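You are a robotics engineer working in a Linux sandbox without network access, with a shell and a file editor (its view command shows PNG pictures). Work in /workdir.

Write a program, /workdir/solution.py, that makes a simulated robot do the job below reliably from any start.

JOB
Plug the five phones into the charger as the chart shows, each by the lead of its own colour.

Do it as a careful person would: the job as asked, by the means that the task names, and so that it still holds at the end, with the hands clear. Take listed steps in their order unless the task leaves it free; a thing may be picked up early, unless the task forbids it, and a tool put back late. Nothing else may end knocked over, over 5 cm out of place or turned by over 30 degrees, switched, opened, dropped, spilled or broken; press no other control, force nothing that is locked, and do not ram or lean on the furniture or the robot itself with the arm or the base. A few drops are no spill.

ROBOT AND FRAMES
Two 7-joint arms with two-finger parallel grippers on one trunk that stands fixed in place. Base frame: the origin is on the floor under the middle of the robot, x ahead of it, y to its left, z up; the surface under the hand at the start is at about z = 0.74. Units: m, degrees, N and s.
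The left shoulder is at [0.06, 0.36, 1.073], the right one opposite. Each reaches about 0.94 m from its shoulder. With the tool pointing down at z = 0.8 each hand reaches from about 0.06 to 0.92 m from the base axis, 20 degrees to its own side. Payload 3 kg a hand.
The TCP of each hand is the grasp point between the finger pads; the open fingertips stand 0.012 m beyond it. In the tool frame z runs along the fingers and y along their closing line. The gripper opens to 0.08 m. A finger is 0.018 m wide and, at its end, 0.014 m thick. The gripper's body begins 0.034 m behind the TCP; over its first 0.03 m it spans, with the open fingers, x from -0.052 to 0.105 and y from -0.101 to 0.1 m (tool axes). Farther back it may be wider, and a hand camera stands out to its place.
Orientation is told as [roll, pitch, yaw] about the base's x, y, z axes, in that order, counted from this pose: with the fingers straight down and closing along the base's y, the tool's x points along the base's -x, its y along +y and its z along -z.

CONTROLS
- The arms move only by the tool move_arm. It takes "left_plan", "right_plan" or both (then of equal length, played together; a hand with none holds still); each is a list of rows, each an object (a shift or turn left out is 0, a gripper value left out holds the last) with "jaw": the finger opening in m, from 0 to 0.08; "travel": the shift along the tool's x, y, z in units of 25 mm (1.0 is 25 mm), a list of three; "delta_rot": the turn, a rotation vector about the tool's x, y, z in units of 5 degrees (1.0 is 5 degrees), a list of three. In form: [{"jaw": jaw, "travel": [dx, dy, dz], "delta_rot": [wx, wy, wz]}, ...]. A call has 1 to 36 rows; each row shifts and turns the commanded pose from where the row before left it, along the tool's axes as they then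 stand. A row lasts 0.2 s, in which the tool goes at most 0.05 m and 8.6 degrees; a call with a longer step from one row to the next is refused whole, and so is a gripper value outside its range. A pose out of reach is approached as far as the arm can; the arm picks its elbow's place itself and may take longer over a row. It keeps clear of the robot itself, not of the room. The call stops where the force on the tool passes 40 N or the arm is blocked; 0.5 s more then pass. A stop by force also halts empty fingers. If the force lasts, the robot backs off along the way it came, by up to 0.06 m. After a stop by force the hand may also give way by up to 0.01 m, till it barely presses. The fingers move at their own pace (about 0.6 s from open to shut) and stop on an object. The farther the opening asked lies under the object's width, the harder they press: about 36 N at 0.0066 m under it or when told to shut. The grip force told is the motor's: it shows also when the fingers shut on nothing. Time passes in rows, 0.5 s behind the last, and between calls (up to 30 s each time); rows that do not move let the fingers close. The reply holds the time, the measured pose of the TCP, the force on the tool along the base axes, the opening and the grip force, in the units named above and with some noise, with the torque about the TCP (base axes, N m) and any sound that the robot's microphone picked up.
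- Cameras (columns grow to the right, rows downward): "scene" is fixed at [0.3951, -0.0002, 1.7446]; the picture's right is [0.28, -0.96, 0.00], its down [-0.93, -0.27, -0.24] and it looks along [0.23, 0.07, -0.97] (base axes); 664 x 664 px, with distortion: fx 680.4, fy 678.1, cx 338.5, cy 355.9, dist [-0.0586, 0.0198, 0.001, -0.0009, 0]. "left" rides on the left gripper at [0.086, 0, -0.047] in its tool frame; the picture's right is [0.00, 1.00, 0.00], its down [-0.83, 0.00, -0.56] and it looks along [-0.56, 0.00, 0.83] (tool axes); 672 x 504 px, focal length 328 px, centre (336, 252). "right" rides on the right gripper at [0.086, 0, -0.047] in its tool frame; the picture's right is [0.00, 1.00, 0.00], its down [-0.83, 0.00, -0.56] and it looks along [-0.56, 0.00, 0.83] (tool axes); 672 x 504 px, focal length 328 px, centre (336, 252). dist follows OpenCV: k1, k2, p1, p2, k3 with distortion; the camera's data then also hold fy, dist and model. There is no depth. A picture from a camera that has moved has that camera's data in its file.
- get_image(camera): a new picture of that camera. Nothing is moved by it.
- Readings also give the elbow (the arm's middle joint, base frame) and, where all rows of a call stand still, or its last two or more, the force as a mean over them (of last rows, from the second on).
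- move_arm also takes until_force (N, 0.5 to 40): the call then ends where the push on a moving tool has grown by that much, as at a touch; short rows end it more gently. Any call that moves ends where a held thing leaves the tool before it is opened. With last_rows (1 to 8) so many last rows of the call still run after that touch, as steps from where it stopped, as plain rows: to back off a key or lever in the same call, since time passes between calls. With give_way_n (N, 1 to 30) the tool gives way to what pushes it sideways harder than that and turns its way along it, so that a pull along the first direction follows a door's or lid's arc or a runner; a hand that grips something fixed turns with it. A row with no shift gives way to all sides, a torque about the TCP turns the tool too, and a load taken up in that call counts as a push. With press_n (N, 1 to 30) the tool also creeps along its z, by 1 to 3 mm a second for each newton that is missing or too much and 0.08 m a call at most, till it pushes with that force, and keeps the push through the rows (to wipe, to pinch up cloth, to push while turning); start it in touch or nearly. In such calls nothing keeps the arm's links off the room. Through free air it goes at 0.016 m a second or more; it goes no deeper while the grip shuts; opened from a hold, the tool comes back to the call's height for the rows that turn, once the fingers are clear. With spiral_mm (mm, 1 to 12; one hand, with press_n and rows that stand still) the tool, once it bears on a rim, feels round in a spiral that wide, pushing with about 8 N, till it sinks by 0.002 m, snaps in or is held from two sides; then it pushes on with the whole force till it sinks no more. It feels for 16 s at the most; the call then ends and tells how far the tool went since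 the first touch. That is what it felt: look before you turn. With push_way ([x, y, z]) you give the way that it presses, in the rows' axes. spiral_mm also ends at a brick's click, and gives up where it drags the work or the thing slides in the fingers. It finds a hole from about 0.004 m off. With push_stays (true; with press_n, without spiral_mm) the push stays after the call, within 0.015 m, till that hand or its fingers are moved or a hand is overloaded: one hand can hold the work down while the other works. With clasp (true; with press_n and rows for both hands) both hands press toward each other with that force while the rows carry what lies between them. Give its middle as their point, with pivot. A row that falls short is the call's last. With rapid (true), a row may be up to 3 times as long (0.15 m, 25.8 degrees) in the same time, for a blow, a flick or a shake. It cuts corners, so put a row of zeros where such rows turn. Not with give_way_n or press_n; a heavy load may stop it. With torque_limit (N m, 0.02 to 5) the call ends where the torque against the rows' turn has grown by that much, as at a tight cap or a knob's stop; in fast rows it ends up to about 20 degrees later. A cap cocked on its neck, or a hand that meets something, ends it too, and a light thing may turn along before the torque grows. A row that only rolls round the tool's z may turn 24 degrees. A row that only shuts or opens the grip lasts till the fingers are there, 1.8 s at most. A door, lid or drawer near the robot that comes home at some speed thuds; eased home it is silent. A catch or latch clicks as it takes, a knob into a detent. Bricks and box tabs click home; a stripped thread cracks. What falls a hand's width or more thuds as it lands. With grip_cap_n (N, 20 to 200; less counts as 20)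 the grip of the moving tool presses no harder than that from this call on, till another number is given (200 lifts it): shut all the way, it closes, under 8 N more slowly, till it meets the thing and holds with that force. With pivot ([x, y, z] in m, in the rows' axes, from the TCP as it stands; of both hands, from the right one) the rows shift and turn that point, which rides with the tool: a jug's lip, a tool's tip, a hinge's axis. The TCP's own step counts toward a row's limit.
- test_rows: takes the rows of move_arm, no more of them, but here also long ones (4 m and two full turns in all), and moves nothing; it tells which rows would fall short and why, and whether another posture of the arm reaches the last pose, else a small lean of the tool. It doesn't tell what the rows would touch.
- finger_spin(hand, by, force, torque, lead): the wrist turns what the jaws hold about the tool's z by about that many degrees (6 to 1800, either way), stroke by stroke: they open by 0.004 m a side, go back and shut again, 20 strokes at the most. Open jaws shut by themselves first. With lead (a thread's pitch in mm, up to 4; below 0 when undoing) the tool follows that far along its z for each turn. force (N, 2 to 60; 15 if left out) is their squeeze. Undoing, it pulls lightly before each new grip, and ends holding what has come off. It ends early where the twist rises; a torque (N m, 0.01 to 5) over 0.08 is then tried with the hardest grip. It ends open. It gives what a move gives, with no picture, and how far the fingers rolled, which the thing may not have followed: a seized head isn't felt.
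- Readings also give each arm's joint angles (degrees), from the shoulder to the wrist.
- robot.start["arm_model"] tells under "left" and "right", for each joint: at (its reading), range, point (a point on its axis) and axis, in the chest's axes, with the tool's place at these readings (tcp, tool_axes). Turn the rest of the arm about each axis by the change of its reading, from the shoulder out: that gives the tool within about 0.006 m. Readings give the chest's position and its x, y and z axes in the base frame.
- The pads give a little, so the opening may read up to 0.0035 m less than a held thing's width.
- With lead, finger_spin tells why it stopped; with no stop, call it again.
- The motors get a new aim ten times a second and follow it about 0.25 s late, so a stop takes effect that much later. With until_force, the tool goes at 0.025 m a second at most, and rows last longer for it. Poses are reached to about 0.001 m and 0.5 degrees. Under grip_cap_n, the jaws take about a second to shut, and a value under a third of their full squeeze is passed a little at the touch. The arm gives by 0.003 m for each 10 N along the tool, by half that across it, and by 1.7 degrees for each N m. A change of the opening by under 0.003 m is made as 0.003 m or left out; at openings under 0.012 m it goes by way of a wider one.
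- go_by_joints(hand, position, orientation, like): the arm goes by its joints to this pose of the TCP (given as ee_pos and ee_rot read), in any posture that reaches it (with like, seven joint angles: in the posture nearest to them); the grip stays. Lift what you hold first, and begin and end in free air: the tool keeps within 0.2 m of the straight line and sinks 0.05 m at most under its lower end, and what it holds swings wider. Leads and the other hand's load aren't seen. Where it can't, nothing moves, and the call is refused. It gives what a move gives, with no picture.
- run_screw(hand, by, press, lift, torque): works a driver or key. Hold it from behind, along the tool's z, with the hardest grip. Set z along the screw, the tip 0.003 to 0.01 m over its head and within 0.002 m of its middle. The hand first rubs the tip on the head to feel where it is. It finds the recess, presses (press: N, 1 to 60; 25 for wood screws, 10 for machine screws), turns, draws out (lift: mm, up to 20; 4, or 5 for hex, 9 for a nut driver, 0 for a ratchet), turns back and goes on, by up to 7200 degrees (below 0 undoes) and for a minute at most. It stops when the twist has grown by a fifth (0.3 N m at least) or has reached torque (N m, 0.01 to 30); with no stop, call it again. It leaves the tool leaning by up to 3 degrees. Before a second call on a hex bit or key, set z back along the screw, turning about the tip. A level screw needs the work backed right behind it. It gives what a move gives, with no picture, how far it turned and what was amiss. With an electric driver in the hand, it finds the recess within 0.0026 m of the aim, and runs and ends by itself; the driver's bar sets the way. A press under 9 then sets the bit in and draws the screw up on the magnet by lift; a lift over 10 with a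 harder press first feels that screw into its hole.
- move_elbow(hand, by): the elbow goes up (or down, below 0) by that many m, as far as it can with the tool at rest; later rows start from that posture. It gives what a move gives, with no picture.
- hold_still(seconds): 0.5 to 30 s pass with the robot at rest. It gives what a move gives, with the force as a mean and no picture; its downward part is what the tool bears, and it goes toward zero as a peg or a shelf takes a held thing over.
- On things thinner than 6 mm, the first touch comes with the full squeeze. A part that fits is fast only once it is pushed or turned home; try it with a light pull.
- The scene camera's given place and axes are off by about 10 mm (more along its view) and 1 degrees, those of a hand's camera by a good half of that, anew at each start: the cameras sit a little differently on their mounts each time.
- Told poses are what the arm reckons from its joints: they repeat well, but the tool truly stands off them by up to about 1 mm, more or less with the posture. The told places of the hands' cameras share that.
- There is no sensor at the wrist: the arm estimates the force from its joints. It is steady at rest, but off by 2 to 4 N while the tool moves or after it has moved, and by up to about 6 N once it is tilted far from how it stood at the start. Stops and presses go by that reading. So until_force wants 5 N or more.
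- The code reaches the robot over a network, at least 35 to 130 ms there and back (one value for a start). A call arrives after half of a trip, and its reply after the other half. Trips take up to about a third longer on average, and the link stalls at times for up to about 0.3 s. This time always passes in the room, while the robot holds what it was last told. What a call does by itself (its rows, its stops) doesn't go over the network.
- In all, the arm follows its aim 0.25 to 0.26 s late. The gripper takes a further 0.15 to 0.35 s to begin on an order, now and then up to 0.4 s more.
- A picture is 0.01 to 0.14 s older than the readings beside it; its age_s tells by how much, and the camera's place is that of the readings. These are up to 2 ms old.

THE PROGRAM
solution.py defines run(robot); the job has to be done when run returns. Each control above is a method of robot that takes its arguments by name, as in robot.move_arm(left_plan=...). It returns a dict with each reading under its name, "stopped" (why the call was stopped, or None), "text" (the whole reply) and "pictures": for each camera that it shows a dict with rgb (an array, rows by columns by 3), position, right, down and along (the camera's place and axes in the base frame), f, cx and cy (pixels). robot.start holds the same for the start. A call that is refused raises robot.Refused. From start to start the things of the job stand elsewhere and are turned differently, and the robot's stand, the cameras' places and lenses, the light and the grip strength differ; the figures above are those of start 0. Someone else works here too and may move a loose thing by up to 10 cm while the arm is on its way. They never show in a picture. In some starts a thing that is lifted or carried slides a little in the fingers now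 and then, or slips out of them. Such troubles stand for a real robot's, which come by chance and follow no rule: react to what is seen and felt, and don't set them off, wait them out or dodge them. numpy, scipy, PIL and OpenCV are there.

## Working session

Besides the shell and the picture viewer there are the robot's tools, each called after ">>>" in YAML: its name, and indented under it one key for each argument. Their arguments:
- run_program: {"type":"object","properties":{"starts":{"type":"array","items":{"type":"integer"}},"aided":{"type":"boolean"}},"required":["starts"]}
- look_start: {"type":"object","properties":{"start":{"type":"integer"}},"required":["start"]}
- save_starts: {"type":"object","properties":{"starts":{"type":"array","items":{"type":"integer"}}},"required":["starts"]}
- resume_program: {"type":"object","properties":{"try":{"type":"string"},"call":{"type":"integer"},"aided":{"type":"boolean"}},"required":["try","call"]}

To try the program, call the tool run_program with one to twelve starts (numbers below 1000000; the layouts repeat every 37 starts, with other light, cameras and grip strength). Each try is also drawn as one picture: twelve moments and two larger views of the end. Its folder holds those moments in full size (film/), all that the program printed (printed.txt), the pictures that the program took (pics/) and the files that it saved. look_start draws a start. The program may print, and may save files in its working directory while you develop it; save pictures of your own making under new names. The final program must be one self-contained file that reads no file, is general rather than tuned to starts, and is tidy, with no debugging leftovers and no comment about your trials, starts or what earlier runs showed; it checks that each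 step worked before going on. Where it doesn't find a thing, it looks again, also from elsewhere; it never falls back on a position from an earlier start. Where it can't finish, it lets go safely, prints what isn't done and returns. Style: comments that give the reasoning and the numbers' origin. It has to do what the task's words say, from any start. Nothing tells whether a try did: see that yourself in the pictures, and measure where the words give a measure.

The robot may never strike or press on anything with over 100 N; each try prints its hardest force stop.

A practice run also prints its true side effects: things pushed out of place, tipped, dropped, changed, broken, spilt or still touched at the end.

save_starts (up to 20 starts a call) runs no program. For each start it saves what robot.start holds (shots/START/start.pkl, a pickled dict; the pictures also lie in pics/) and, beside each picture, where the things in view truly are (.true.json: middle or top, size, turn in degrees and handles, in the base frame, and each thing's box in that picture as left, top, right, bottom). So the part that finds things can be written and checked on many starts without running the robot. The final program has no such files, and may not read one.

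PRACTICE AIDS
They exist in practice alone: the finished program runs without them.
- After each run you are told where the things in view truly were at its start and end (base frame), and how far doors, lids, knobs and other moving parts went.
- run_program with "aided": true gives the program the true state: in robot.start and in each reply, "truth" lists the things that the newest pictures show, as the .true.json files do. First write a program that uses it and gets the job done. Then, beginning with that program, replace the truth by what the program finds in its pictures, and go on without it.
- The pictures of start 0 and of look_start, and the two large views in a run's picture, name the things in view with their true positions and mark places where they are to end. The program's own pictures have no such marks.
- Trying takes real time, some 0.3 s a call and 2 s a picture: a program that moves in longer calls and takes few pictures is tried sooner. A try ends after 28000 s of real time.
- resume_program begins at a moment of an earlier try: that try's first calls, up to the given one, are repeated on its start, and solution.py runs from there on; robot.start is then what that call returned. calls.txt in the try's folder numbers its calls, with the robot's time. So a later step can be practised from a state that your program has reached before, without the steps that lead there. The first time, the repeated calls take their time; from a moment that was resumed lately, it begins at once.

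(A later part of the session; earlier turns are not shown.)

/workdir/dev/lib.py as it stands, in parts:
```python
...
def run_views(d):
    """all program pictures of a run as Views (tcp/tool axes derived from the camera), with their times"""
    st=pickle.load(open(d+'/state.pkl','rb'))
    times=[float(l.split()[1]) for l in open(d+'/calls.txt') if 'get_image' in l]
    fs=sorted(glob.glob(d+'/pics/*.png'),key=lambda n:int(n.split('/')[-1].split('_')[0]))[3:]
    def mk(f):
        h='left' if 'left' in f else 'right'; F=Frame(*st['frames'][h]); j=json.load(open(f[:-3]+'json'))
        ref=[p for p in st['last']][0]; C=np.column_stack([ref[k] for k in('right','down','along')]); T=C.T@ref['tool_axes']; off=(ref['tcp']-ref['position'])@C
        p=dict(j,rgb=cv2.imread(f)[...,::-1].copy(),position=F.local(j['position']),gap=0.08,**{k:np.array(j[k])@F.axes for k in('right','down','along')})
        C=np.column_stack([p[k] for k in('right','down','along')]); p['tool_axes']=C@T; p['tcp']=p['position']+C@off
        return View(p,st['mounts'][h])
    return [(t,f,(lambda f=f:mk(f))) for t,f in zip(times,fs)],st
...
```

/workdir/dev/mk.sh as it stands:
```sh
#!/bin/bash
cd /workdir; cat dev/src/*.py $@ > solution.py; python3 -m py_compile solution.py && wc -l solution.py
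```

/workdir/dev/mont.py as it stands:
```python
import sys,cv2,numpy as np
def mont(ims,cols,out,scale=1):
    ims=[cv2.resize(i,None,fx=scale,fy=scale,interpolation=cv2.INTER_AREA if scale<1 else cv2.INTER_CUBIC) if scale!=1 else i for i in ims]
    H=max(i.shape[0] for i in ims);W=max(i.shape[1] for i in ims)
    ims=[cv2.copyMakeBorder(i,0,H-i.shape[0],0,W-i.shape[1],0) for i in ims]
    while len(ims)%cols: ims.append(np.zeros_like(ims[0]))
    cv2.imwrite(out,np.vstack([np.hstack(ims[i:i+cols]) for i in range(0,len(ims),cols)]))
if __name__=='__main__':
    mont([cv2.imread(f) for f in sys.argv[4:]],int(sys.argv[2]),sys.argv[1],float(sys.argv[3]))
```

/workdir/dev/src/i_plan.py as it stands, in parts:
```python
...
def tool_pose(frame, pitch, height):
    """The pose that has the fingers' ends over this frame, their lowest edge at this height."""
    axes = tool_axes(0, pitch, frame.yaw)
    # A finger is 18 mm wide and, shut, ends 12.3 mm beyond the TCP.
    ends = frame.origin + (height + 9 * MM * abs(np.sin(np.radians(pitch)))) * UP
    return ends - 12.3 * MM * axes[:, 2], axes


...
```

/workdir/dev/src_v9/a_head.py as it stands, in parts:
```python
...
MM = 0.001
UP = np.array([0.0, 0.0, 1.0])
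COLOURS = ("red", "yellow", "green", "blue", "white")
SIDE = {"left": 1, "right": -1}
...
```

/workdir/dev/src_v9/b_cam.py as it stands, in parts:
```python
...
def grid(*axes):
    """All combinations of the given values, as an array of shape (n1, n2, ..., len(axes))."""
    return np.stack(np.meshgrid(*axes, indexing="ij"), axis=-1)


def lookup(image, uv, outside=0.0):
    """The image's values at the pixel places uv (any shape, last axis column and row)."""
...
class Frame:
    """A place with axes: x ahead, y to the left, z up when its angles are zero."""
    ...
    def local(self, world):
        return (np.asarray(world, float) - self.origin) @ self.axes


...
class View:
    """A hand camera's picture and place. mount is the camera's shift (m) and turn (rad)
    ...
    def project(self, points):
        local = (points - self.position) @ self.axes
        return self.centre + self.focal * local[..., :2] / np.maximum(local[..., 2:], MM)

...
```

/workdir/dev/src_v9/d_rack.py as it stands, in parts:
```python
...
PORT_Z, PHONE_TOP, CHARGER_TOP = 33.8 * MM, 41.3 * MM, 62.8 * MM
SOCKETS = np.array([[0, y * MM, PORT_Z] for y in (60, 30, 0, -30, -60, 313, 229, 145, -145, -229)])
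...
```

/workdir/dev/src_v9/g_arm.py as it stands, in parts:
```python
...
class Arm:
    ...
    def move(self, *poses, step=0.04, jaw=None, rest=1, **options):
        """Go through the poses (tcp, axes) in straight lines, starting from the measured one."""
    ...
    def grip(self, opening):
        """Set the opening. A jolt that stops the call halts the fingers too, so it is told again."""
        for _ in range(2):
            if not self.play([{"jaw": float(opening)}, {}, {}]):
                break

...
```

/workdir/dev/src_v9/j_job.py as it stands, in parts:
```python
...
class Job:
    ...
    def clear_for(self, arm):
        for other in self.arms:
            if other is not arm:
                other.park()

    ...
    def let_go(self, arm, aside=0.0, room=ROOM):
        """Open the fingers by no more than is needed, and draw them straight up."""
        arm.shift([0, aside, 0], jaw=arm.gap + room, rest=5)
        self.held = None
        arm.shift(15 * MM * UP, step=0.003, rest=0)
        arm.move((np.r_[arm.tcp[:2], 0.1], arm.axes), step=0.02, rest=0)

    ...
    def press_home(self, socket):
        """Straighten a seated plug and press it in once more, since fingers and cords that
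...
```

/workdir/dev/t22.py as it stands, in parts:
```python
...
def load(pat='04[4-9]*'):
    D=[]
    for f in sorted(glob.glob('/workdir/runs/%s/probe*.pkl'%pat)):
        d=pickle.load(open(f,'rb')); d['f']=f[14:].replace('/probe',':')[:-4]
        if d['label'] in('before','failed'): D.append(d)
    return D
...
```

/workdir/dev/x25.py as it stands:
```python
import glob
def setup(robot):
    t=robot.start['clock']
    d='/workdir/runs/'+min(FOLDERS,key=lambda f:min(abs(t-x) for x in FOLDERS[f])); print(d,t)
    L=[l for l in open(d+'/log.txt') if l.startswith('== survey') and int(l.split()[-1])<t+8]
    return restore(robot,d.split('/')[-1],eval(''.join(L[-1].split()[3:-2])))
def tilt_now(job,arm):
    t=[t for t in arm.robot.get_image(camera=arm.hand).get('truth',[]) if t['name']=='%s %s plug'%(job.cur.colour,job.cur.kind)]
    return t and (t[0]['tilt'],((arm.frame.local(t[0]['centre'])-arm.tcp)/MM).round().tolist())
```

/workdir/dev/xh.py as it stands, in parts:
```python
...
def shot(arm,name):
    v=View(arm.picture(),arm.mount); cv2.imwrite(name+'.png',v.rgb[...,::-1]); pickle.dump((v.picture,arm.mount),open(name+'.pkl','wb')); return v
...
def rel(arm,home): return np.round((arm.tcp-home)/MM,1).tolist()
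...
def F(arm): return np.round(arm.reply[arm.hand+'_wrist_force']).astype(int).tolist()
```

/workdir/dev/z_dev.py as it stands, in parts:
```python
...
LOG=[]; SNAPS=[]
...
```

View /workdir/v/a.png

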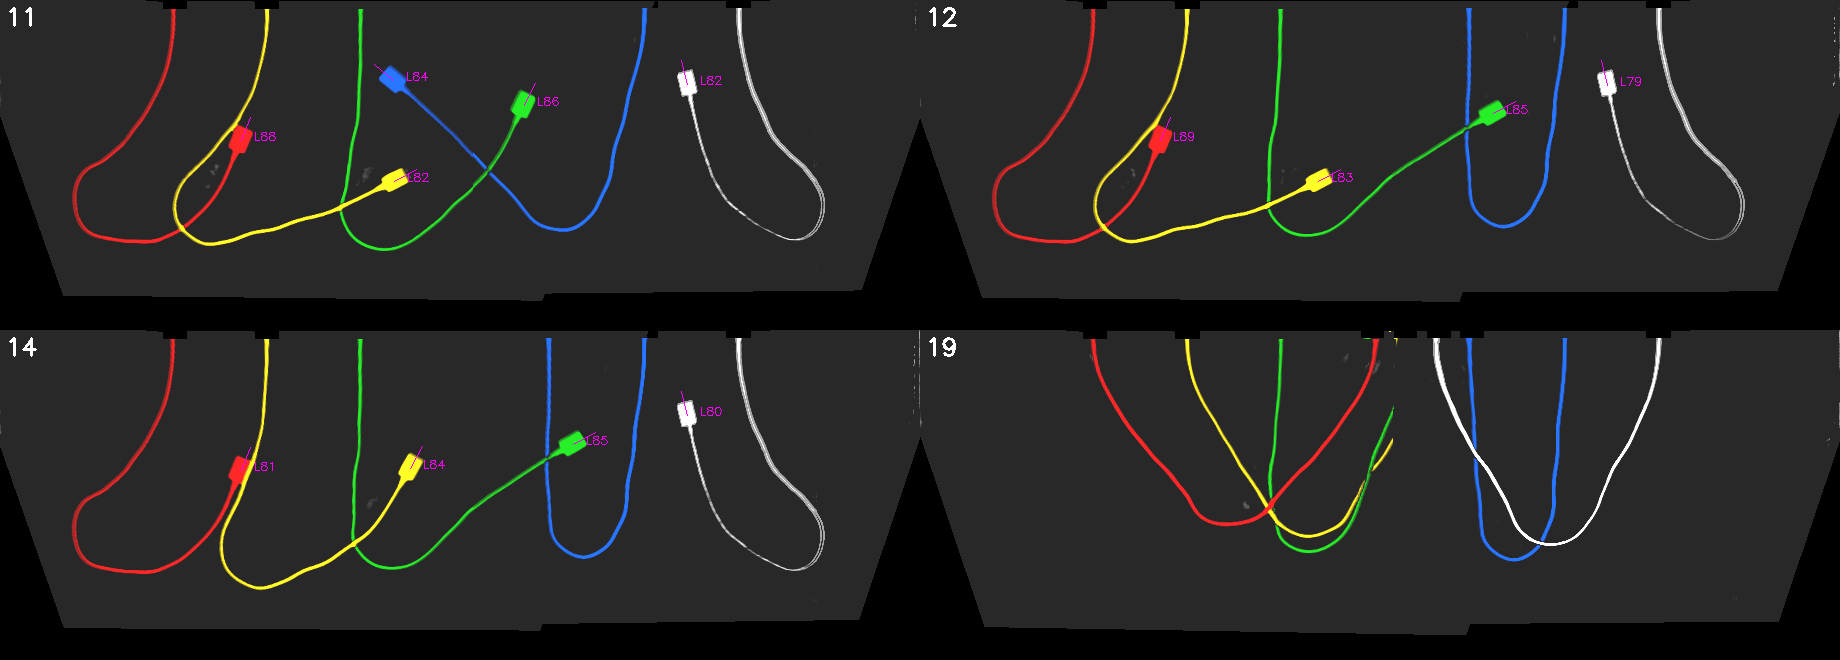

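```bash
cd /workdir/runs/061_start97; grep -n "get_image" calls.txt | awk '{print $1,$2,$3,$4,$5,$6}' | sed -n '40,75p' | cut -c1-100; ls pics | grep png | tr '\n' ' ' | tail -c 900; ls film | tail -4
```

```text
185:185 337.1 s get_image  
187:187 340.9 s get_image  
190:190 347.6 s get_image  
202:202 370.5 s get_image  
204:204 373.5 s get_image  
207:207 380.7 s get_image  
219:219 403.5 s get_image  
221:221 407.3 s get_image  
224:224 414.4 s get_image  
236:236 437.3 s get_image  
238:238 441.1 s get_image  
241:241 448.3 s get_image  
253:253 471.1 s get_image  
255:255 474.1 s get_image  
258:258 481.0 s get_image  
269:269 499.6 s get_image  
275:275 513.2 s get_image  
277:277 517.0 s get_image  
280:280 523.2 s get_image  
291:291 542.4 s get_image  
299:299 563.5 s get_image  
301:301 566.6 s get_image  
304:304 572.9 s get_image  
316:316 592.3 s get_image  
324:324 612.3 s get_image  
326:326 615.3 s get_image  
329:329 622.5 s get_image  
339:339 639.5 s get_image  
345:345 651.6 s get_image  
347:347 655.5 s get_image  
350:350 663.2 s get_image  
362:362 683.4 s get_image  
368:368 695.4 s get_image  
370:370 699.2 s get_image  
378:378 716.4 s get_image  
388:388 733.4 s get_image  
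2_right.png 056_left.png 059_right.png 063_left.png 082_left.png 084_right.png 088_left.png 107_left.png 109_right.png 113_right.png 133_right.png 135_left.png 139_right.png 158_right.png 160_left.png 164_right.png 177_right.png 180_left.png 183_right.png 201_right.png 203_left.png 207_right.png 220_right.png 222_left.png 226_right.png 239_right.png 241_left.png 244_right.png 257_right.png 259_left.png 263_right.png 276_right.png 278_left.png 281_right.png 294_right.png 296_left.png 299_right.png 311_right.png 318_right.png 320_left.png 323_right.png 335_right.png 343_right.png 345_left.png 349_right.png 361_right.png 370_right.png 372_left.png 375_right.png 386_right.png 392_right.png 394_left.png 397_right.png 410_right.png 416_right.png 418_left.png 427_right.png 437_right.png 444_right.png 446_left.png 454_right.png 467_right.png 473_right.png 475_left.png 552_left.png 554_right.png 08_601s.png
09_706s.png
10_826s.png
11_954s.png
```

```bash
cd /workdir/runs/061_start97/pics; python3 - <<'EOF'
import cv2,numpy as np
ims=[cv2.resize(cv2.imread(f+'.png')[290:480,240:432],None,fx=2,fy=2,interpolation=cv2.INTER_CUBIC) for f in('311_right','335_right','361_right','386_right')]
a=np.hstack(ims)
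b=cv2.imread('554_right.png'); c=cv2.imread('552_left.png')
d=np.hstack([c,b]); d=cv2.resize(d,(a.shape[1],int(d.shape[0]*a.shape[1]/d.shape[1])))
cv2.imwrite('/workdir/v/a.png',np.vstack([a,d]))
EOF
```

```text
(no output)
```

View /workdir/v/a.png

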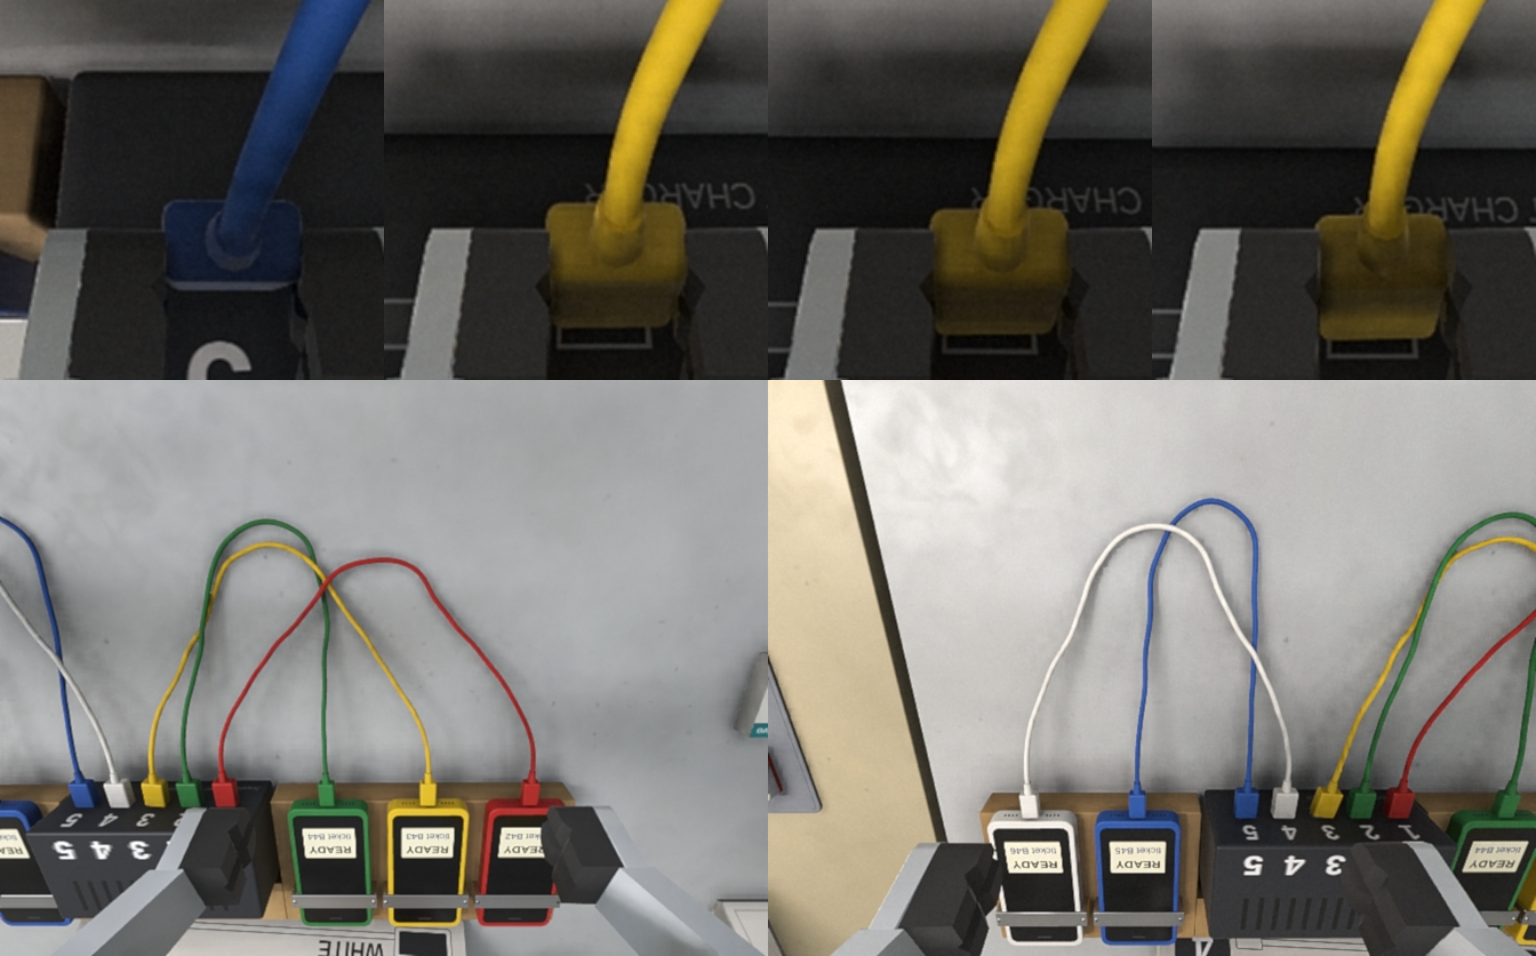

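```bash
cd /workdir/runs/061_start97/pics; python3 - <<'EOF'
import cv2,numpy as np
for f in('335_right','361_right','386_right'):
    im=cv2.imread(f+'.png')[...,::-1]
    print(f); print(' '.join('%d:%s'%(r,tuple(np.median(im[r,340:370],axis=0).astype(int).tolist())) for r in range(432,474,2)))
EOF
cd ..; grep -n -A9 "survey 12 \|survey 13 " log.txt; cat ../../dev/z_probe.py; cat ../../dev/src/b_cam.py
```

```text
335_right
432:(55, 46, 23) 434:(46, 38, 20) 436:(43, 36, 19) 438:(42, 36, 18) 440:(43, 37, 21) 442:(44, 37, 21) 444:(45, 38, 21) 446:(45, 37, 19) 448:(48, 41, 23) 450:(48, 40, 22) 452:(51, 43, 26) 454:(19, 15, 7) 456:(12, 12, 11) 458:(12, 12, 11) 460:(11, 11, 11) 462:(47, 46, 46) 464:(29, 29, 28) 466:(15, 13, 11) 468:(17, 16, 14) 470:(16, 15, 13) 472:(17, 16, 13)
361_right
432:(49, 40, 13) 434:(42, 34, 15) 436:(38, 32, 16) 438:(37, 31, 16) 440:(37, 30, 16) 442:(38, 31, 17) 444:(38, 33, 18) 446:(39, 32, 17) 448:(40, 33, 17) 450:(43, 35, 17) 452:(49, 40, 20) 454:(50, 41, 19) 456:(49, 42, 24) 458:(8, 6, 2) 460:(10, 9, 9) 462:(8, 8, 7) 464:(26, 26, 25) 466:(38, 37, 36) 468:(11, 10, 8) 470:(13, 12, 10) 472:(14, 13, 10)
386_right
432:(47, 38, 12) 434:(47, 38, 15) 436:(49, 40, 19) 438:(48, 40, 19) 440:(47, 40, 19) 442:(54, 45, 21) 444:(59, 49, 21) 446:(66, 53, 22) 448:(74, 61, 23) 450:(82, 68, 25) 452:(82, 67, 24) 454:(82, 67, 25) 456:(75, 62, 23) 458:(73, 62, 32) 460:(15, 12, 3) 462:(12, 11, 10) 464:(12, 11, 11) 466:(24, 23, 22) 468:(52, 52, 51) 470:(16, 15, 14) 472:(18, 17, 15)
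93:== survey 12 [4, 5, 6, 7, 8, 9] t 516
94-yellow large [-0.181  0.101] -62.25 right True 0.017 0.0
95-  near large [-0.182  0.101] -62.5 0.94 pitch 15
96-  grasp True [-0.184  0.104] 0.0 -10 1.2 0.017 0.0
97-  down [-0.175 -0.282  0.186] None
98-  gap 0.0158
99-  VETO
100-  put down at [-0.163  0.101] -25.0
101-  carried [0.371 0.562] None
102:== survey 13 [4, 5, 6, 7, 8, 9] t 566
103-yellow large [-0.159  0.1  ] -30.38 right True 0.017 0.0
104-  near large [-0.159  0.1  ] -30.75 0.95 pitch 15
105-  grasp True [-0.162  0.102] 0.0 -10 1.2 0.017 0.0
106-  down [-0.084  0.31  -0.014] None
107-  gap 0.0158
108-  VETO
109-  put down at [-0.143  0.091] -25.0
110-  carried [-0.057 -0.288] None
111-== survey 14 [4, 5, 6, 7, 8, 9] t 615

NP=[0]
def probe(job,arm,label):
    plug=job.cur
    r=arm.robot.get_image(camera=arm.hand); pic=r['pictures'][arm.hand]
    pic=dict(pic,position=arm.frame.local(pic['position']),**{k:pic[k]@arm.frame.axes for k in('right','down','along')},tcp=arm.tcp,tool_axes=arm.axes,gap=arm.gap)
    t=[t for t in r.get('truth',[]) if t['name']=='%s %s plug'%(plug.colour,plug.kind)]
    t=t[0] if t else None
    if t:
        c=arm.frame.local(t['centre']); 
        log('  probe',label,'tilt',t['tilt'],'yaw',t['yaw'],'rel',(c-arm.tcp)/MM,'ft',round(1000*(t['foot_top_z'][1]-t['foot_top_z'][0])),'z',round(c[2]*1e3,1),'F',np.round(arm.reply[arm.hand+'_wrist_force']))
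    else: log('  probe',label,'none')
    if 0: pickle.dump(dict(pic=pic,mount=arm.mount,truth=t,label=label,colour=plug.colour,kind=plug.kind,tip=getattr(job,'curtip',None),frame=(arm.frame.origin,arm.frame.yaw),grasp=tuple(job.curg[2:]) if job.curg else None),open('probe%03d.pkl'%NP[0],'wb')); NP[0]+=1
_look,_take,_insert,_push=Job.look_closely,Job.take,Job.insert,Job.push_home
def look_closely(self,arm,plug,around):
    r=_look(self,arm,plug,around); self.cur=r[0]; self.curg=None; self.curtip=None
    if self.cur.kind=='large': probe(self,arm,'table')
    return r
def take(self,g,flatten):
    r=_take(self,g,flatten); self.curg=g
    return r
def insert(self,plug,g,tip):
    self.curtip=tip
    if g.height==HIGH: probe(self,g.arm,'lifted')
    return _insert(self,plug,g,tip)
def push_home(self,g,socket,tip,away):
    r=_push(self,g,socket,tip,away)
    if not r: probe(self,g.arm,'failed')
    return r
Job.look_closely,Job.take,Job.insert,Job.push_home=look_closely,take,insert,push_home

# ---------------------------------------------------------------- geometry and pictures

def tool_axes(roll=0.0, pitch=0.0, yaw=0.0):
    """The tool's axes (columns) for angles as the robot tells them."""
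    turn = Rotation.from_euler("xyz", [roll, pitch, yaw], degrees=True).as_matrix()
    return turn @ np.diag([-1.0, 1.0, -1.0])


def unit(v):
    return v / np.maximum(np.linalg.norm(v, axis=-1, keepdims=True), 1e-12)


def wrap(angle):
    return (angle + 180.0) % 360.0 - 180.0


def bearing(v):
    return np.degrees(np.arctan2(v[1], v[0]))


def grid(*axes):
    """All combinations of the given values, as an array of shape (n1, n2, ..., len(axes))."""
    return np.stack(np.meshgrid(*axes, indexing="ij"), axis=-1)


def lookup(image, uv, outside=0.0):
    """The image's values at the pixel places uv (any shape, last axis column and row)."""
    flat = np.asarray(uv, np.float32).reshape(-1, 2)
    count = len(flat)
    # OpenCV's maps may not be over 32767 long, so the points are folded into rows.
    flat = np.pad(flat, ((0, -count % 256), (0, 0))).reshape(-1, 256, 2)
    values = cv2.remap(image, flat, None, cv2.INTER_LINEAR,
                       borderMode=cv2.BORDER_CONSTANT, borderValue=(outside,) * 4)
    tail = image.shape[2:]
    return values.reshape((-1,) + tail)[:count].reshape(np.shape(uv)[:-1] + tail)


def blur(image, sigma):
    return cv2.GaussianBlur(image, (0, 0), sigma)


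class Frame:
    """A place with axes: x ahead, y to the left, z up when its angles are zero."""

    def __init__(self, origin, yaw=0.0, pitch=0.0):
        self.origin, self.yaw = np.array(origin, float), yaw
        self.axes = Rotation.from_euler("xyz", [0.0, pitch, yaw], degrees=True).as_matrix()

    def world(self, local):
        return self.origin + np.asarray(local, float) @ self.axes.T

    def local(self, world):
        return (np.asarray(world, float) - self.origin) @ self.axes


def distance(frame, other):
    return np.linalg.norm(frame.origin - other.origin)


class View:
    """A hand camera's picture and place. mount is the camera's shift (m) and turn (rad)
    from its told place, in its own axes."""

    def __init__(self, picture, mount):
        self.picture = picture
        told = np.column_stack([picture["right"], picture["down"], picture["along"]])
        self.position = picture["position"] + told @ mount[:3]
        self.axes = told @ Rotation.from_rotvec(mount[3:]).as_matrix()
        self.focal = picture["f"]
        self.centre = np.array([picture["cx"], picture["cy"]])
        self.rgb = picture["rgb"]

    def grey(self):
        return self.rgb.astype(np.float32).mean(axis=2)

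    def project(self, points):
        local = (points - self.position) @ self.axes
        return self.centre + self.focal * local[..., :2] / np.maximum(local[..., 2:], MM)

    def sees(self, points, margin=4):
        uv = self.project(points)
        size = np.array(self.rgb.shape[1::-1])
        return np.all((uv >= margin) & (uv < size - margin), axis=-1)

    def on_level(self, uv, z):
        """Where the lines of sight through the pixels uv meet the level z."""
        flat = (np.asarray(uv, float) - self.centre) / self.focal
        rays = flat @ self.axes[:, :2].T + self.axes[:, 2]
        return self.position + rays * (z - self.position[2]) / np.minimum(rays[..., 2:], -1e-3)


def in_tool_frame(picture):
    """The same picture, with the camera's told place given in the tool's axes."""
    tcp, axes = picture["tcp"], picture["tool_axes"]
    turned = {key: picture[key] @ axes for key in ("right", "down", "along")}
    return dict(picture, position=(picture["position"] - tcp) @ axes, **turned)


def summit(values):
    """The place of the highest value along the last axis, refined by a parabola."""
    k = np.clip(values.argmax(axis=-1), 1, values.shape[-1] - 2)[..., None]
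    before, top, after = (np.take_along_axis(values, k + i, -1)[..., 0] for i in (-1, 0, 1))
    bend = np.maximum(2 * top - before - after, 1e-9)
    return k[..., 0] + np.clip((after - before) / (2 * bend), -1, 1)
```

```bash
cd /workdir/dev; cat lib.py | head -20; cat > t26.py <<'EOF'
from lib import *
import json,sys,pickle,glob,os
def edges(d):
    st=pickle.load(open(d+'/state.pkl','rb')); out=[]
    for f in sorted(glob.glob(d+'/pics/*_*.json')):
        hand=f[:-5].split('_')[-1]
        if hand not in SIDE or 'true' in f: continue
        j=json.load(open(f)); fr=Frame(*st['frames'][hand])
        pos=fr.local(j['position'])
        if not(pos[2]<0.13 and abs(pos[1])<0.08 and pos[0]>-0.2 and int(f.split('/')[-1][:3])>60): continue
        pic=dict(j,rgb=cv2.imread(f[:-5]+'.png')[...,::-1],position=pos,**{k:np.array(j[k])@fr.axes for k in('right','down','along')})
        v=View(pic,st['mounts'][hand]); s=np.abs(SOCKETS[:5,1]-v.position[1]).argmin()
        edge=SOCKETS[s]+np.array([-13,0,4.5])*MM
        zs=np.arange(-4,4.1,0.25)
        around=grid([0.0],np.arange(-5,5.1,0.5),zs)[0]*MM
        light=np.median(lookup(v.rgb.max(axis=2).astype(np.float32),v.project(edge+around)),axis=0)
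        print(f[14:-5],s,' '.join('%3d'%x for x in light[::2]),'%.2f'%(light[8:13].min()/light[18:25].min()))
for d in sys.argv[1:]: edges(d)
EOF
python3 t26.py /workdir/runs/061_start97 /workdir/runs/061_start245 /workdir/runs/061_start44
```

```text
import glob,pickle,sys,os
sys.path.insert(0,'/workdir/dev')
from mont import mont
for _f in sorted(glob.glob('/workdir/dev/src/*.py')): exec(compile(open(_f).read(),_f,'exec'))
np.set_printoptions(precision=4,suppress=True,linewidth=160)
def oldlog(d):
    out={}
    for tag,h,r,l in pickle.load(open(d+'/log.pkl','rb')):
        p=dict(r['pictures'][h],tcp=np.array(l[h+'_ee_pos']),tool_axes=tool_axes(*l[h+'_ee_rot']),gap=l[h+'_finger_gap'],truth=r.get('truth'))
        out.setdefault(h,{}).setdefault(tag,[]).append(p)
    return out
def load10():
    out={}
    for d in sorted(glob.glob('/workdir/runs/010_*')):
        out[int(d.split('start')[1])]=pickle.load(open(d+'/log.pkl','rb'))
    return out
def local_view(p,o):
    F=Frame(o['rack'][0]-[0,0,PORT_Z],o['rack'][1])
    q=dict(p,position=F.local(p['position']),tcp=F.local(p['tcp']),tool_axes=F.axes.T@p['tool_axes'],**{k:p[k]@F.axes for k in('right','down','along')})
    v=View(q,o['mount']); v.frame=F; return v
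061_start97/pics/311_right 4  47  45  42  42  43  71  72  31  21  20  21  21  22  22  24  23  24 2.13
061_start97/pics/335_right 2  43  44  44  47  48  44  13  12  12  20  48  14  15  16  17  17  19 0.93
061_start97/pics/361_right 2  38  38  39  45  48  50  32   9   9  11  41  17  12  13  14  14  14 2.90
061_start97/pics/386_right 2  77  80  81  80  74  67  17  11  12  29  46  16  18  18  19  19  20 1.09
061_start97/pics/410_right 0  35  37  41  43  44  46  28  10  10  24  37  10  13  13  14  14  15 2.60
061_start97/pics/437_right 1  37  39  42  44  46  46  47  34   9  11  39  24  12  13  15  15  16 3.98
061_start97/pics/467_right 3  57  62  67  73  77  78  78  72   8  10  38  23  13  15  16  17  17 7.09
061_start245/pics/352_right 4  31  36  42  46  49  52  52  51  40  12   7  25  38  20  11  12  12 8.28
061_start245/pics/376_right 1  23  23  24  26  29  31  31  34  38  22   7   7   7   9  27  33  16 4.53
061_start245/pics/406_right 3  70  71  72  73  72  71  72  56  34  24  10   4   4   8  24  26  12 15.79
061_start245/pics/456_right 2  74  80  81  81  80  80  77  76  68  48  31  11   5   6  23  30  17 14.10
061_start245/pics/485_right 0  58  62  65  66  68  68  66  62  55  41  29  14   7   9  29  30  16 9.47
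061_start44/pics/197_right 4  28  28  31  34  35  35  35  40  11   7   8  10  11  38  29  13  14 4.42
061_start44/pics/220_right 1  24  24  28  28  29  31  32  34  18   6   7   7  22  43  10  12  13 4.87
061_start44/pics/270_right 2  63  74  78  80  80  77  76  64  29   6   7   9  18  50  15  15  17 12.51
061_start44/pics/326_right 0  62  67  69  69  69  68  60  51   8   7   8   9  14  47  17  16  17 8.45
061_start44/pics/355_right 3  62  69  80  87  87  85  83  82  87  40   7   8   8  29  26  14  15 13.85
```

```bash
cd /workdir; sed -n '364,425p' runs/061_start97/calls.txt | cut -c1-150 | awk '{printf "%s %s %s | ", $1,$2,$4}'; echo; tail -3 runs/061_start97/calls.txt | cut -c1-200; cat dev/x26.py dev/xf.py; cat dev/src/a_head.py dev/src/d_rack.py | head -70
```

```text
364 690.0 move_arm | 365 691.8 move_arm | 366 693.0 move_arm | 367 695.4 move_arm | 368 695.4 get_image | 369 699.2 move_arm | 370 699.2 get_image | 371 703.0 move_arm | 372 705.6 move_arm | 373 709.2 move_arm | 374 710.8 move_arm | 375 712.2 move_arm | 376 713.9 move_arm | 377 716.3 move_arm | 378 716.4 get_image | 379 718.5 move_arm | 380 720.9 move_arm | 381 723.1 move_arm | 382 724.7 move_arm | 383 726.2 move_arm | 384 728.8 move_arm | 385 730.3 move_arm | 386 732.1 move_arm | 387 733.4 move_arm | 388 733.4 get_image | 389 738.2 move_arm | 390 740.0 move_arm | 391 741.8 move_arm | 392 742.7 move_arm | 393 744.9 move_arm | 394 745.0 get_image | 395 748.0 move_arm | 396 748.0 get_image | 397 751.4 move_arm | 398 754.0 move_arm | 399 757.5 move_arm | 400 758.9 move_arm | 401 760.5 move_arm | 402 762.6 move_arm | 403 764.4 move_arm | 404 764.5 get_image | 405 766.6 move_arm | 406 769.1 move_arm | 407 771.3 move_arm | 408 772.9 move_arm | 409 774.5 move_arm | 410 777.0 move_arm | 411 778.6 move_arm | 412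 779.6 move_arm | 413 780.6 move_arm | 414 782.5 move_arm | 415 783.7 move_arm | 416 783.8 get_image | 417 788.5 move_arm | 418 790.3 move_arm | 419 792.0 move_arm | 420 793.0 move_arm | 421 795.0 move_arm | 422 795.1 get_image | 423 798.1 move_arm | 424 798.1 get_image | 425 801.4 move_arm | 
500 948.4 s get_image
501 951.6 s move_arm
502 953.7 s move_arm
def run(robot):
    job=setup(robot)
    for _ in range(NMOVES):
        job.survey(*SURVEYS[0]); m=job.choose() if len(job.seated)<10 else None
        if not m: break
        job.handle(*m)
    print('\n'.join(LOG))
NMOVES=3
FOLDERS={'039_start192':[539,649,729],'039_start158':[662,742,858,943]}
"""Plug five phones into a charger as its chart shows, each by the lead of its own colour.

1. Each hand calibrates its camera on its own finger pads and on the rack's ports.
2. The chart is read by comparing its digits with those on the charger.
3. Move by move: survey the table, choose a plug, look at it from near, pinch it by its
   sides, carry it to its socket and push till it snaps. A plug that lies badly, or that
   another lead would bury, is first laid elsewhere, if need be by a pull on its cord.
4. All ten plugs are pressed home and looked at; one that has come out is put back.

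Units are metres, degrees and newtons. Sizes of things were measured by triangulation
with the hand cameras; those of the robot are from its description.
"""
import functools
import itertools
from collections import namedtuple

import cv2
import numpy as np
from scipy import ndimage
from scipy.optimize import least_squares, linear_sum_assignment
from scipy.spatial.transform import Rotation

MM = 0.001
UP = np.array([0.0, 0.0, 1.0])
COLOURS = ("red", "yellow", "green", "blue", "white")
SIDE = {"left": 1, "right": -1}
TABLE_Z = 0.74


# ---------------------------------------------------------------- the rack

# The rack's frame: origin on the table under port 3, x into the rack, y to the left.
# Sockets 0 to 4 are the charger's ports 1 to 5, sockets 5 to 9 the phones from the left.
PORTS = 5
PORT_Z, PHONE_TOP, CHARGER_TOP = 33.8 * MM, 41.3 * MM, 62.8 * MM
SOCKETS = np.array([[0, y * MM, PORT_Z] for y in (60, 30, 0, -30, -60, 313, 229, 145, -145, -229)])
CHARGER_HALF = 88 * MM
RACK_RIGHT, RACK_LEFT = -270 * MM, 354 * MM


def find_rack(views):
    """The rack's place within a few millimetres, from the pale labels on the five dark
    screens and the dark charger between them. None if that pattern is not in view."""
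    cell = 2 * MM
    xs, ys = np.arange(0.45, 1.1, cell), np.arange(-0.75, 0.75, cell)
    x, y = np.moveaxis(grid(np.arange(0, 0.1, cell), np.arange(RACK_RIGHT, RACK_LEFT, cell)), -1, 0)
    aside = np.abs(y[..., None] - SOCKETS[PORTS:, 1]).min(axis=-1)
    # A label is 44 by 32 mm and begins 20 mm from the phone's port.
    label = (aside < 0.020) & (abs(x - 0.036) < 0.014)
    screen = (aside < 0.026) & ((abs(x - 0.072) < 0.016) | (abs(x - 0.013) < 0.004))
    dark = screen | ((abs(y) < 0.05) & (abs(x - 0.08) < 0.015))
    pattern = (label / label.sum() - dark / dark.sum()).astype(np.float32)
    best = (0.0, None)
    for yaw in np.arange(-15, 15.1, 1.0):
        turned = Frame([0, 0, TABLE_Z + PHONE_TOP], yaw)
        points = turned.world(grid(xs, ys, [0.0])[:, :, 0])
        total, count = 0.0, 0
        for view in views:
            light = np.log(view.grey() + 10)
            light = np.clip(light - np.median(light), -0.8, 0.2) + 0.3
            total = total + lookup(light, view.project(points))
            count = count + view.sees(points)
        mean = (total / np.maximum(count, 1)).astype(np.float32)
        _, score, _, (col, row) = cv2.minMaxLoc(cv2.matchTemplate(mean, pattern, cv2.TM_CCORR))
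        if score > best[0]:
            origin = turned.world([xs[row], ys[col] - RACK_RIGHT, -PHONE_TOP])
            best = (score, Frame(origin, yaw))
    # The whole pattern scores about 0.8; shifted by one phone it scores under 0.5.
    return best[1] if best[0] > 0.5 else None
```

```bash
cd /workdir; cat > dev/x31.py <<'EOF'
FOLDERS={'061_start97':[0]}
def TT(arm,names=('yellow',)):
    T=arm.robot.get_image(camera=arm.hand).get('truth',[])
    return [(t['name'][0],t['yaw'],t['tilt'],((arm.frame.local(t['centre']))/MM).round(1).tolist()) for t in T if t['name'] in ['%s large plug'%n for n in names]]
def run(robot):
    job=setup(robot); arm=job.arms[1]; job.clear_for(arm)
    socket=2
    tcp, axes = tool_pose(Frame([-0.038, SOCKETS[socket, 1], 0]), -10, PORT_Z - 2.5 * MM)
    arm.move((tcp + 0.04 * UP, axes), jaw=0.022, rest=3); print('before',TT(arm,COLOURS)); shot(arm,'before')
    print(arm.move((tcp, axes), step=0.004, until_force=8)); arm.grip(0.007); print('gap',arm.gap,TT(arm))
    arm.move((tcp + [0.012, 0, 0], axes), step=0.001, rest=0, until_force=18); print('p18',rel(arm,tcp),F(arm),TT(arm)); shot(arm,'p18')
    arm.move((tcp + [0.014, 0, 0], axes), step=0.001, rest=0, until_force=26); print('p26',rel(arm,tcp),F(arm),TT(arm))
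    for y in (-3,3,0):
        arm.move((np.r_[tcp[0]+0.007,tcp[1]+y*MM,tcp[2]], axes), step=0.001, rest=2); print('wig',y,rel(arm,tcp),F(arm),TT(arm))
    job.let_go(arm,room=4*MM)
    arm.move((tcp + 0.04 * UP, axes), jaw=0.022, rest=3); print('after',TT(arm,COLOURS)); shot(arm,'after')
EOF
dev/mk.sh dev/z_dev.py dev/xh.py dev/x25.py dev/x31.py
```

```text
1709 solution.py
```

>>> resume_program:
  try: "061_start97"
  call: 500
  aided: true

```text
start 97: the program ran to its end; ended at 978 s after 25 calls; force stops 0; side effects: none; picture: runs/062_start97/film.png
truly, at the start (base frame, m): red charging lead middle [0.44, 0.186, 0.742]; red small plug middle [0.573, 0.161, 0.744], turned -114.0 degrees; red large plug middle [0.547, 0.102, 0.744], turned -114.0 degrees; yellow charging lead middle [0.402, -0.032, 0.742]; yellow small plug middle [0.529, 0.017, 0.744], turned -83.0 degrees; yellow large plug middle [0.537, -0.047, 0.744], turned -83.0 degrees; green charging lead middle [0.53, -0.121, 0.743]; green small plug middle [0.619, -0.019, 0.744], turned -55.0 degrees; green large plug middle [0.657, -0.071, 0.744], turned -55.0 degrees; blue charging lead middle [0.5, -0.174, 0.743]; blue small plug middle [0.635, -0.181, 0.744], turned -79.0 degrees; blue large plug middle [0.623, -0.118, 0.745], turned -79.0 degrees; white charging lead middle [0.491, -0.422, 0.742]; white small plug middle [0.625, -0.403, 0.744], turned -68.0 degrees; white large plug middle [0.602, -0.344, 0.744], turned -68.0 degrees; boxed battery middle [0.599, 0.36, 0.748], turned -90.0 degrees
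truly, at the end (base frame, m): red charging lead middle [0.561, 0.032, 0.758]; red small plug middle [0.676, 0.157, 0.774], turned -90.0 degrees; red large plug middle [0.676, -0.096, 0.774], turned -90.0 degrees; yellow charging lead middle [0.557, -0.042, 0.756]; yellow small plug middle [0.676, 0.073, 0.774], turned -90.0 degrees; yellow large plug middle [0.677, -0.156, 0.774], turned -90.0 degrees; green charging lead middle [0.549, -0.057, 0.755]; green small plug middle [0.676, -0.011, 0.774], turned -90.0 degrees; green large plug middle [0.677, -0.126, 0.774], turned -90.0 degrees; blue charging lead middle [0.547, -0.255, 0.755]; blue small plug middle [0.676, -0.301, 0.774], turned -90.0 degrees; blue large plug middle [0.677, -0.216, 0.774], turned -90.0 degrees; white charging lead middle [0.553, -0.287, 0.758]; white small plug middle [0.676, -0.385, 0.774], turned -90.0 degrees; white large plug middle [0.677, -0.186, 0.774], turned -90.0 degrees; brown box right front ear middle [0.463, 0.482, 0.741], turned to -0.0 degrees (shut 90.0, open 0.0)
truly, parts that move: brown box right front ear turns from 90 (shut) to 0 (open) degrees: -0 at the start, -0 to -0 on the way, -0 at the end
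/workdir/runs/061_start97 948.4
before [('r', -90.0, 91, [-7.6, 58.6, 33.2]), ('y', -97.0, 86, [-8.7, 0.6, 34.2]), ('g', -90.0, 90, [-6.7, 28.6, 33.2]), ('b', -90.0, 90, [-6.9, -61.4, 33.2]), ('w', -90.0, 90, [-6.8, -31.4, 33.2])]
None
gap 0.0068 [('y', -93.0, 86, [-8.7, -0.4, 34.2])]
p18 [4.9, 0.7, -1.5] [-1, -2, 2] [('y', -90.0, 90, [-6.7, -1.4, 33.2])]
p26 [5.5, 0.7, -0.6] [-24, -3, 3] [('y', -90.0, 90, [-6.7, -1.4, 33.2])]
wig -3 [5.7, 0.2, -0.0] [-26, 2, 0] [('y', -90.0, 88, [-6.7, -1.4, 33.2])]
wig 3 [5.8, 0.6, -0.7] [-29, -3, 1] [('y', -90.0, 89, [-6.7, -1.4, 33.2])]
wig 0 [5.9, 0.5, -0.5] [-35, -3, 0] [('y', -90.0, 89, [-6.7, -1.4, 33.2])]
after [('r', -90.0, 91, [-7.6, 58.6, 33.2]), ('y', -90.0, 90, [-6.7, -1.4, 33.2]), ('g', -90.0, 90, [-6.7, 28.6, 33.2]), ('b', -90.0, 90, [-6.9, -61.4, 33.2]), ('w', -90.0, 90, [-6.8, -31.4, 33.2])]
```

```bash
cd /workdir; cat > dev/x31.py <<'EOF'
FOLDERS={'061_start97':[0]}
def TT(arm,names=('yellow',)):
    T=arm.robot.get_image(camera=arm.hand).get('truth',[])
    return [(t['name'][0],t['yaw'],t['tilt'],((arm.frame.local(t['centre']))/MM).round(1).tolist()) for t in T if t['name'] in ['%s large plug'%n for n in names]]
def run(robot):
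    job=setup(robot); arm=job.arms[1]; job.clear_for(arm)
    tcp, axes = tool_pose(Frame([-0.038, 0, 0]), -10, PORT_Z - 2.5 * MM)
    arm.move((tcp + 0.04 * UP, axes), jaw=0.022, rest=3); print('before',TT(arm,COLOURS)); shot(arm,'before')
    for s in (4,3,2,1,0):
        job.press_home(s); print(LOG[-1],TT(arm,COLOURS))
EOF
dev/mk.sh dev/z_dev.py dev/xh.py dev/x25.py dev/x31.py
```

```text
1703 solution.py
```

>>> resume_program:
  try: "061_start97"
  call: 424
  aided: true

```text
start 97: the program ran to its end; ended at 875 s after 45 calls; force stops 0; side effects: none; picture: runs/063_start97/film.png
truly, at the start (base frame, m): red charging lead middle [0.44, 0.186, 0.742]; red small plug middle [0.573, 0.161, 0.744], turned -114.0 degrees; red large plug middle [0.547, 0.102, 0.744], turned -114.0 degrees; yellow charging lead middle [0.402, -0.032, 0.742]; yellow small plug middle [0.529, 0.017, 0.744], turned -83.0 degrees; yellow large plug middle [0.537, -0.047, 0.744], turned -83.0 degrees; green charging lead middle [0.53, -0.121, 0.743]; green small plug middle [0.619, -0.019, 0.744], turned -55.0 degrees; green large plug middle [0.657, -0.071, 0.744], turned -55.0 degrees; blue charging lead middle [0.5, -0.174, 0.743]; blue small plug middle [0.635, -0.181, 0.744], turned -79.0 degrees; blue large plug middle [0.623, -0.118, 0.745], turned -79.0 degrees; white charging lead middle [0.491, -0.422, 0.742]; white small plug middle [0.625, -0.403, 0.744], turned -68.0 degrees; white large plug middle [0.602, -0.344, 0.744], turned -68.0 degrees; boxed battery middle [0.599, 0.36, 0.748], turned -90.0 degrees
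truly, at the end (base frame, m): red charging lead middle [0.561, 0.032, 0.758]; red small plug middle [0.676, 0.157, 0.774], turned -90.0 degrees; red large plug middle [0.677, -0.096, 0.774], turned -90.0 degrees; yellow charging lead middle [0.556, -0.041, 0.756]; yellow small plug middle [0.676, 0.073, 0.774], turned -90.0 degrees; yellow large plug middle [0.675, -0.155, 0.774], turned -94.0 degrees; green charging lead middle [0.548, -0.057, 0.755]; green small plug middle [0.676, -0.011, 0.774], turned -90.0 degrees; green large plug middle [0.677, -0.126, 0.774], turned -90.0 degrees; blue charging lead middle [0.547, -0.255, 0.755]; blue small plug middle [0.676, -0.301, 0.774], turned -90.0 degrees; blue large plug middle [0.676, -0.215, 0.774], turned -90.0 degrees; white charging lead middle [0.553, -0.287, 0.757]; white small plug middle [0.676, -0.385, 0.774], turned -90.0 degrees; white large plug middle [0.677, -0.186, 0.774], turned -90.0 degrees; charging chart middle [0.928, -0.087, 0.847], turned -94.0 degrees
truly, parts that move: brown box right front ear turns from 90 (shut) to 0 (open) degrees: -0 at the start, -0 to -0 on the way, -0 at the end
/workdir/runs/061_start97 798.1
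before [('r', -99.0, 90, [-8.6, 60.6, 33.2]), ('y', -103.0, 90, [-9.7, 1.6, 33.2]), ('g', -90.0, 90, [-6.7, 28.6, 33.2]), ('b', -84.0, 90, [-8.9, -62.4, 33.2]), ('w', -90.0, 89, [-6.8, -31.4, 33.2])]
  pressed 4 [ 4.84 -0.2  -1.11] False [('r', -99.0, 90, [-8.6, 60.6, 33.2]), ('y', -103.0, 90, [-9.7, 1.6, 33.2]), ('g', -90.0, 90, [-6.7, 28.6, 33.2]), ('b', -90.0, 91, [-7.9, -60.4, 33.2]), ('w', -90.0, 90, [-6.8, -31.4, 33.2])]
  pressed 3 [ 5.31  0.4  -0.81] False [('r', -99.0, 90, [-8.6, 60.6, 33.2]), ('y', -103.0, 90, [-9.7, 1.6, 33.2]), ('g', -90.0, 90, [-6.7, 28.6, 33.2]), ('b', -90.0, 91, [-7.9, -60.4, 33.2]), ('w', -90.0, 90, [-6.8, -31.4, 33.2])]
  pressed 2 [ 3.79 -0.2  -0.21] False [('r', -99.0, 90, [-8.6, 60.6, 33.2]), ('y', -100.0, 93, [-8.7, 0.6, 32.2]), ('g', -90.0, 90, [-6.7, 28.6, 33.2]), ('b', -90.0, 91, [-7.9, -60.4, 33.2]), ('w', -90.0, 90, [-6.8, -31.4, 33.2])]
  pressed 1 [ 5.07  0.9  -0.81] False [('r', -99.0, 90, [-8.6, 60.6, 33.2]), ('y', -94.0, 92, [-8.7, -0.4, 33.2]), ('g', -90.0, 90, [-6.7, 28.6, 33.2]), ('b', -90.0, 91, [-7.9, -60.4, 33.2]), ('w', -90.0, 90, [-6.8, -31.4, 33.2])]
  pressed 0 [ 5.54  0.4  -1.31] False [('r', -90.0, 90, [-6.6, 58.6, 33.2]), ('y', -94.0, 92, [-8.7, -0.4, 33.2]), ('g', -90.0, 90, [-6.7, 28.6, 33.2]), ('b', -90.0, 91, [-7.9, -60.4, 33.2]), ('w', -90.0, 90, [-6.8, -31.4, 33.2])]
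```

```bash
cd /workdir; cat > dev/x31.py <<'EOF'
FOLDERS={'061_start97':[0]}
def TT(arm,names=('yellow',)):
    T=arm.robot.get_image(camera=arm.hand).get('truth',[])
    return ' '.join('%s:%d/%d/%.0f'%(t['name'][0],t['yaw']+90,t['tilt']-90,arm.frame.local(t['centre'])[0]/MM+6.8) for t in T if t['name'] in ['%s large plug'%n for n in names])
def run(robot):
    job=setup(robot); arm=job.arms[1]; job.clear_for(arm)
    for s in (4,3,2,1,0):
        tcp, axes = tool_pose(Frame([-0.038, SOCKETS[s,1], 0]), -10, PORT_Z - 2.5 * MM)
        arm.move((tcp + 0.04 * UP, axes), jaw=0.022, rest=3); print('before',s,TT(arm,COLOURS))
        arm.move((tcp, axes), step=0.004, until_force=8); arm.grip(0.007); print('  gap',arm.gap,TT(arm,COLOURS))
        for k in range(2):
            st=arm.move((tcp + [0.014, 0, 0], axes), step=0.001, rest=0, until_force=25); print('  p',rel(arm,tcp),F(arm),(st or '')[30:110],TT(arm,COLOURS))
        job.let_go(arm,room=4*MM)
    print('end',TT(arm,COLOURS))
EOF
dev/mk.sh dev/z_dev.py dev/xh.py dev/x25.py dev/x31.py
```

```text
1707 solution.py
```

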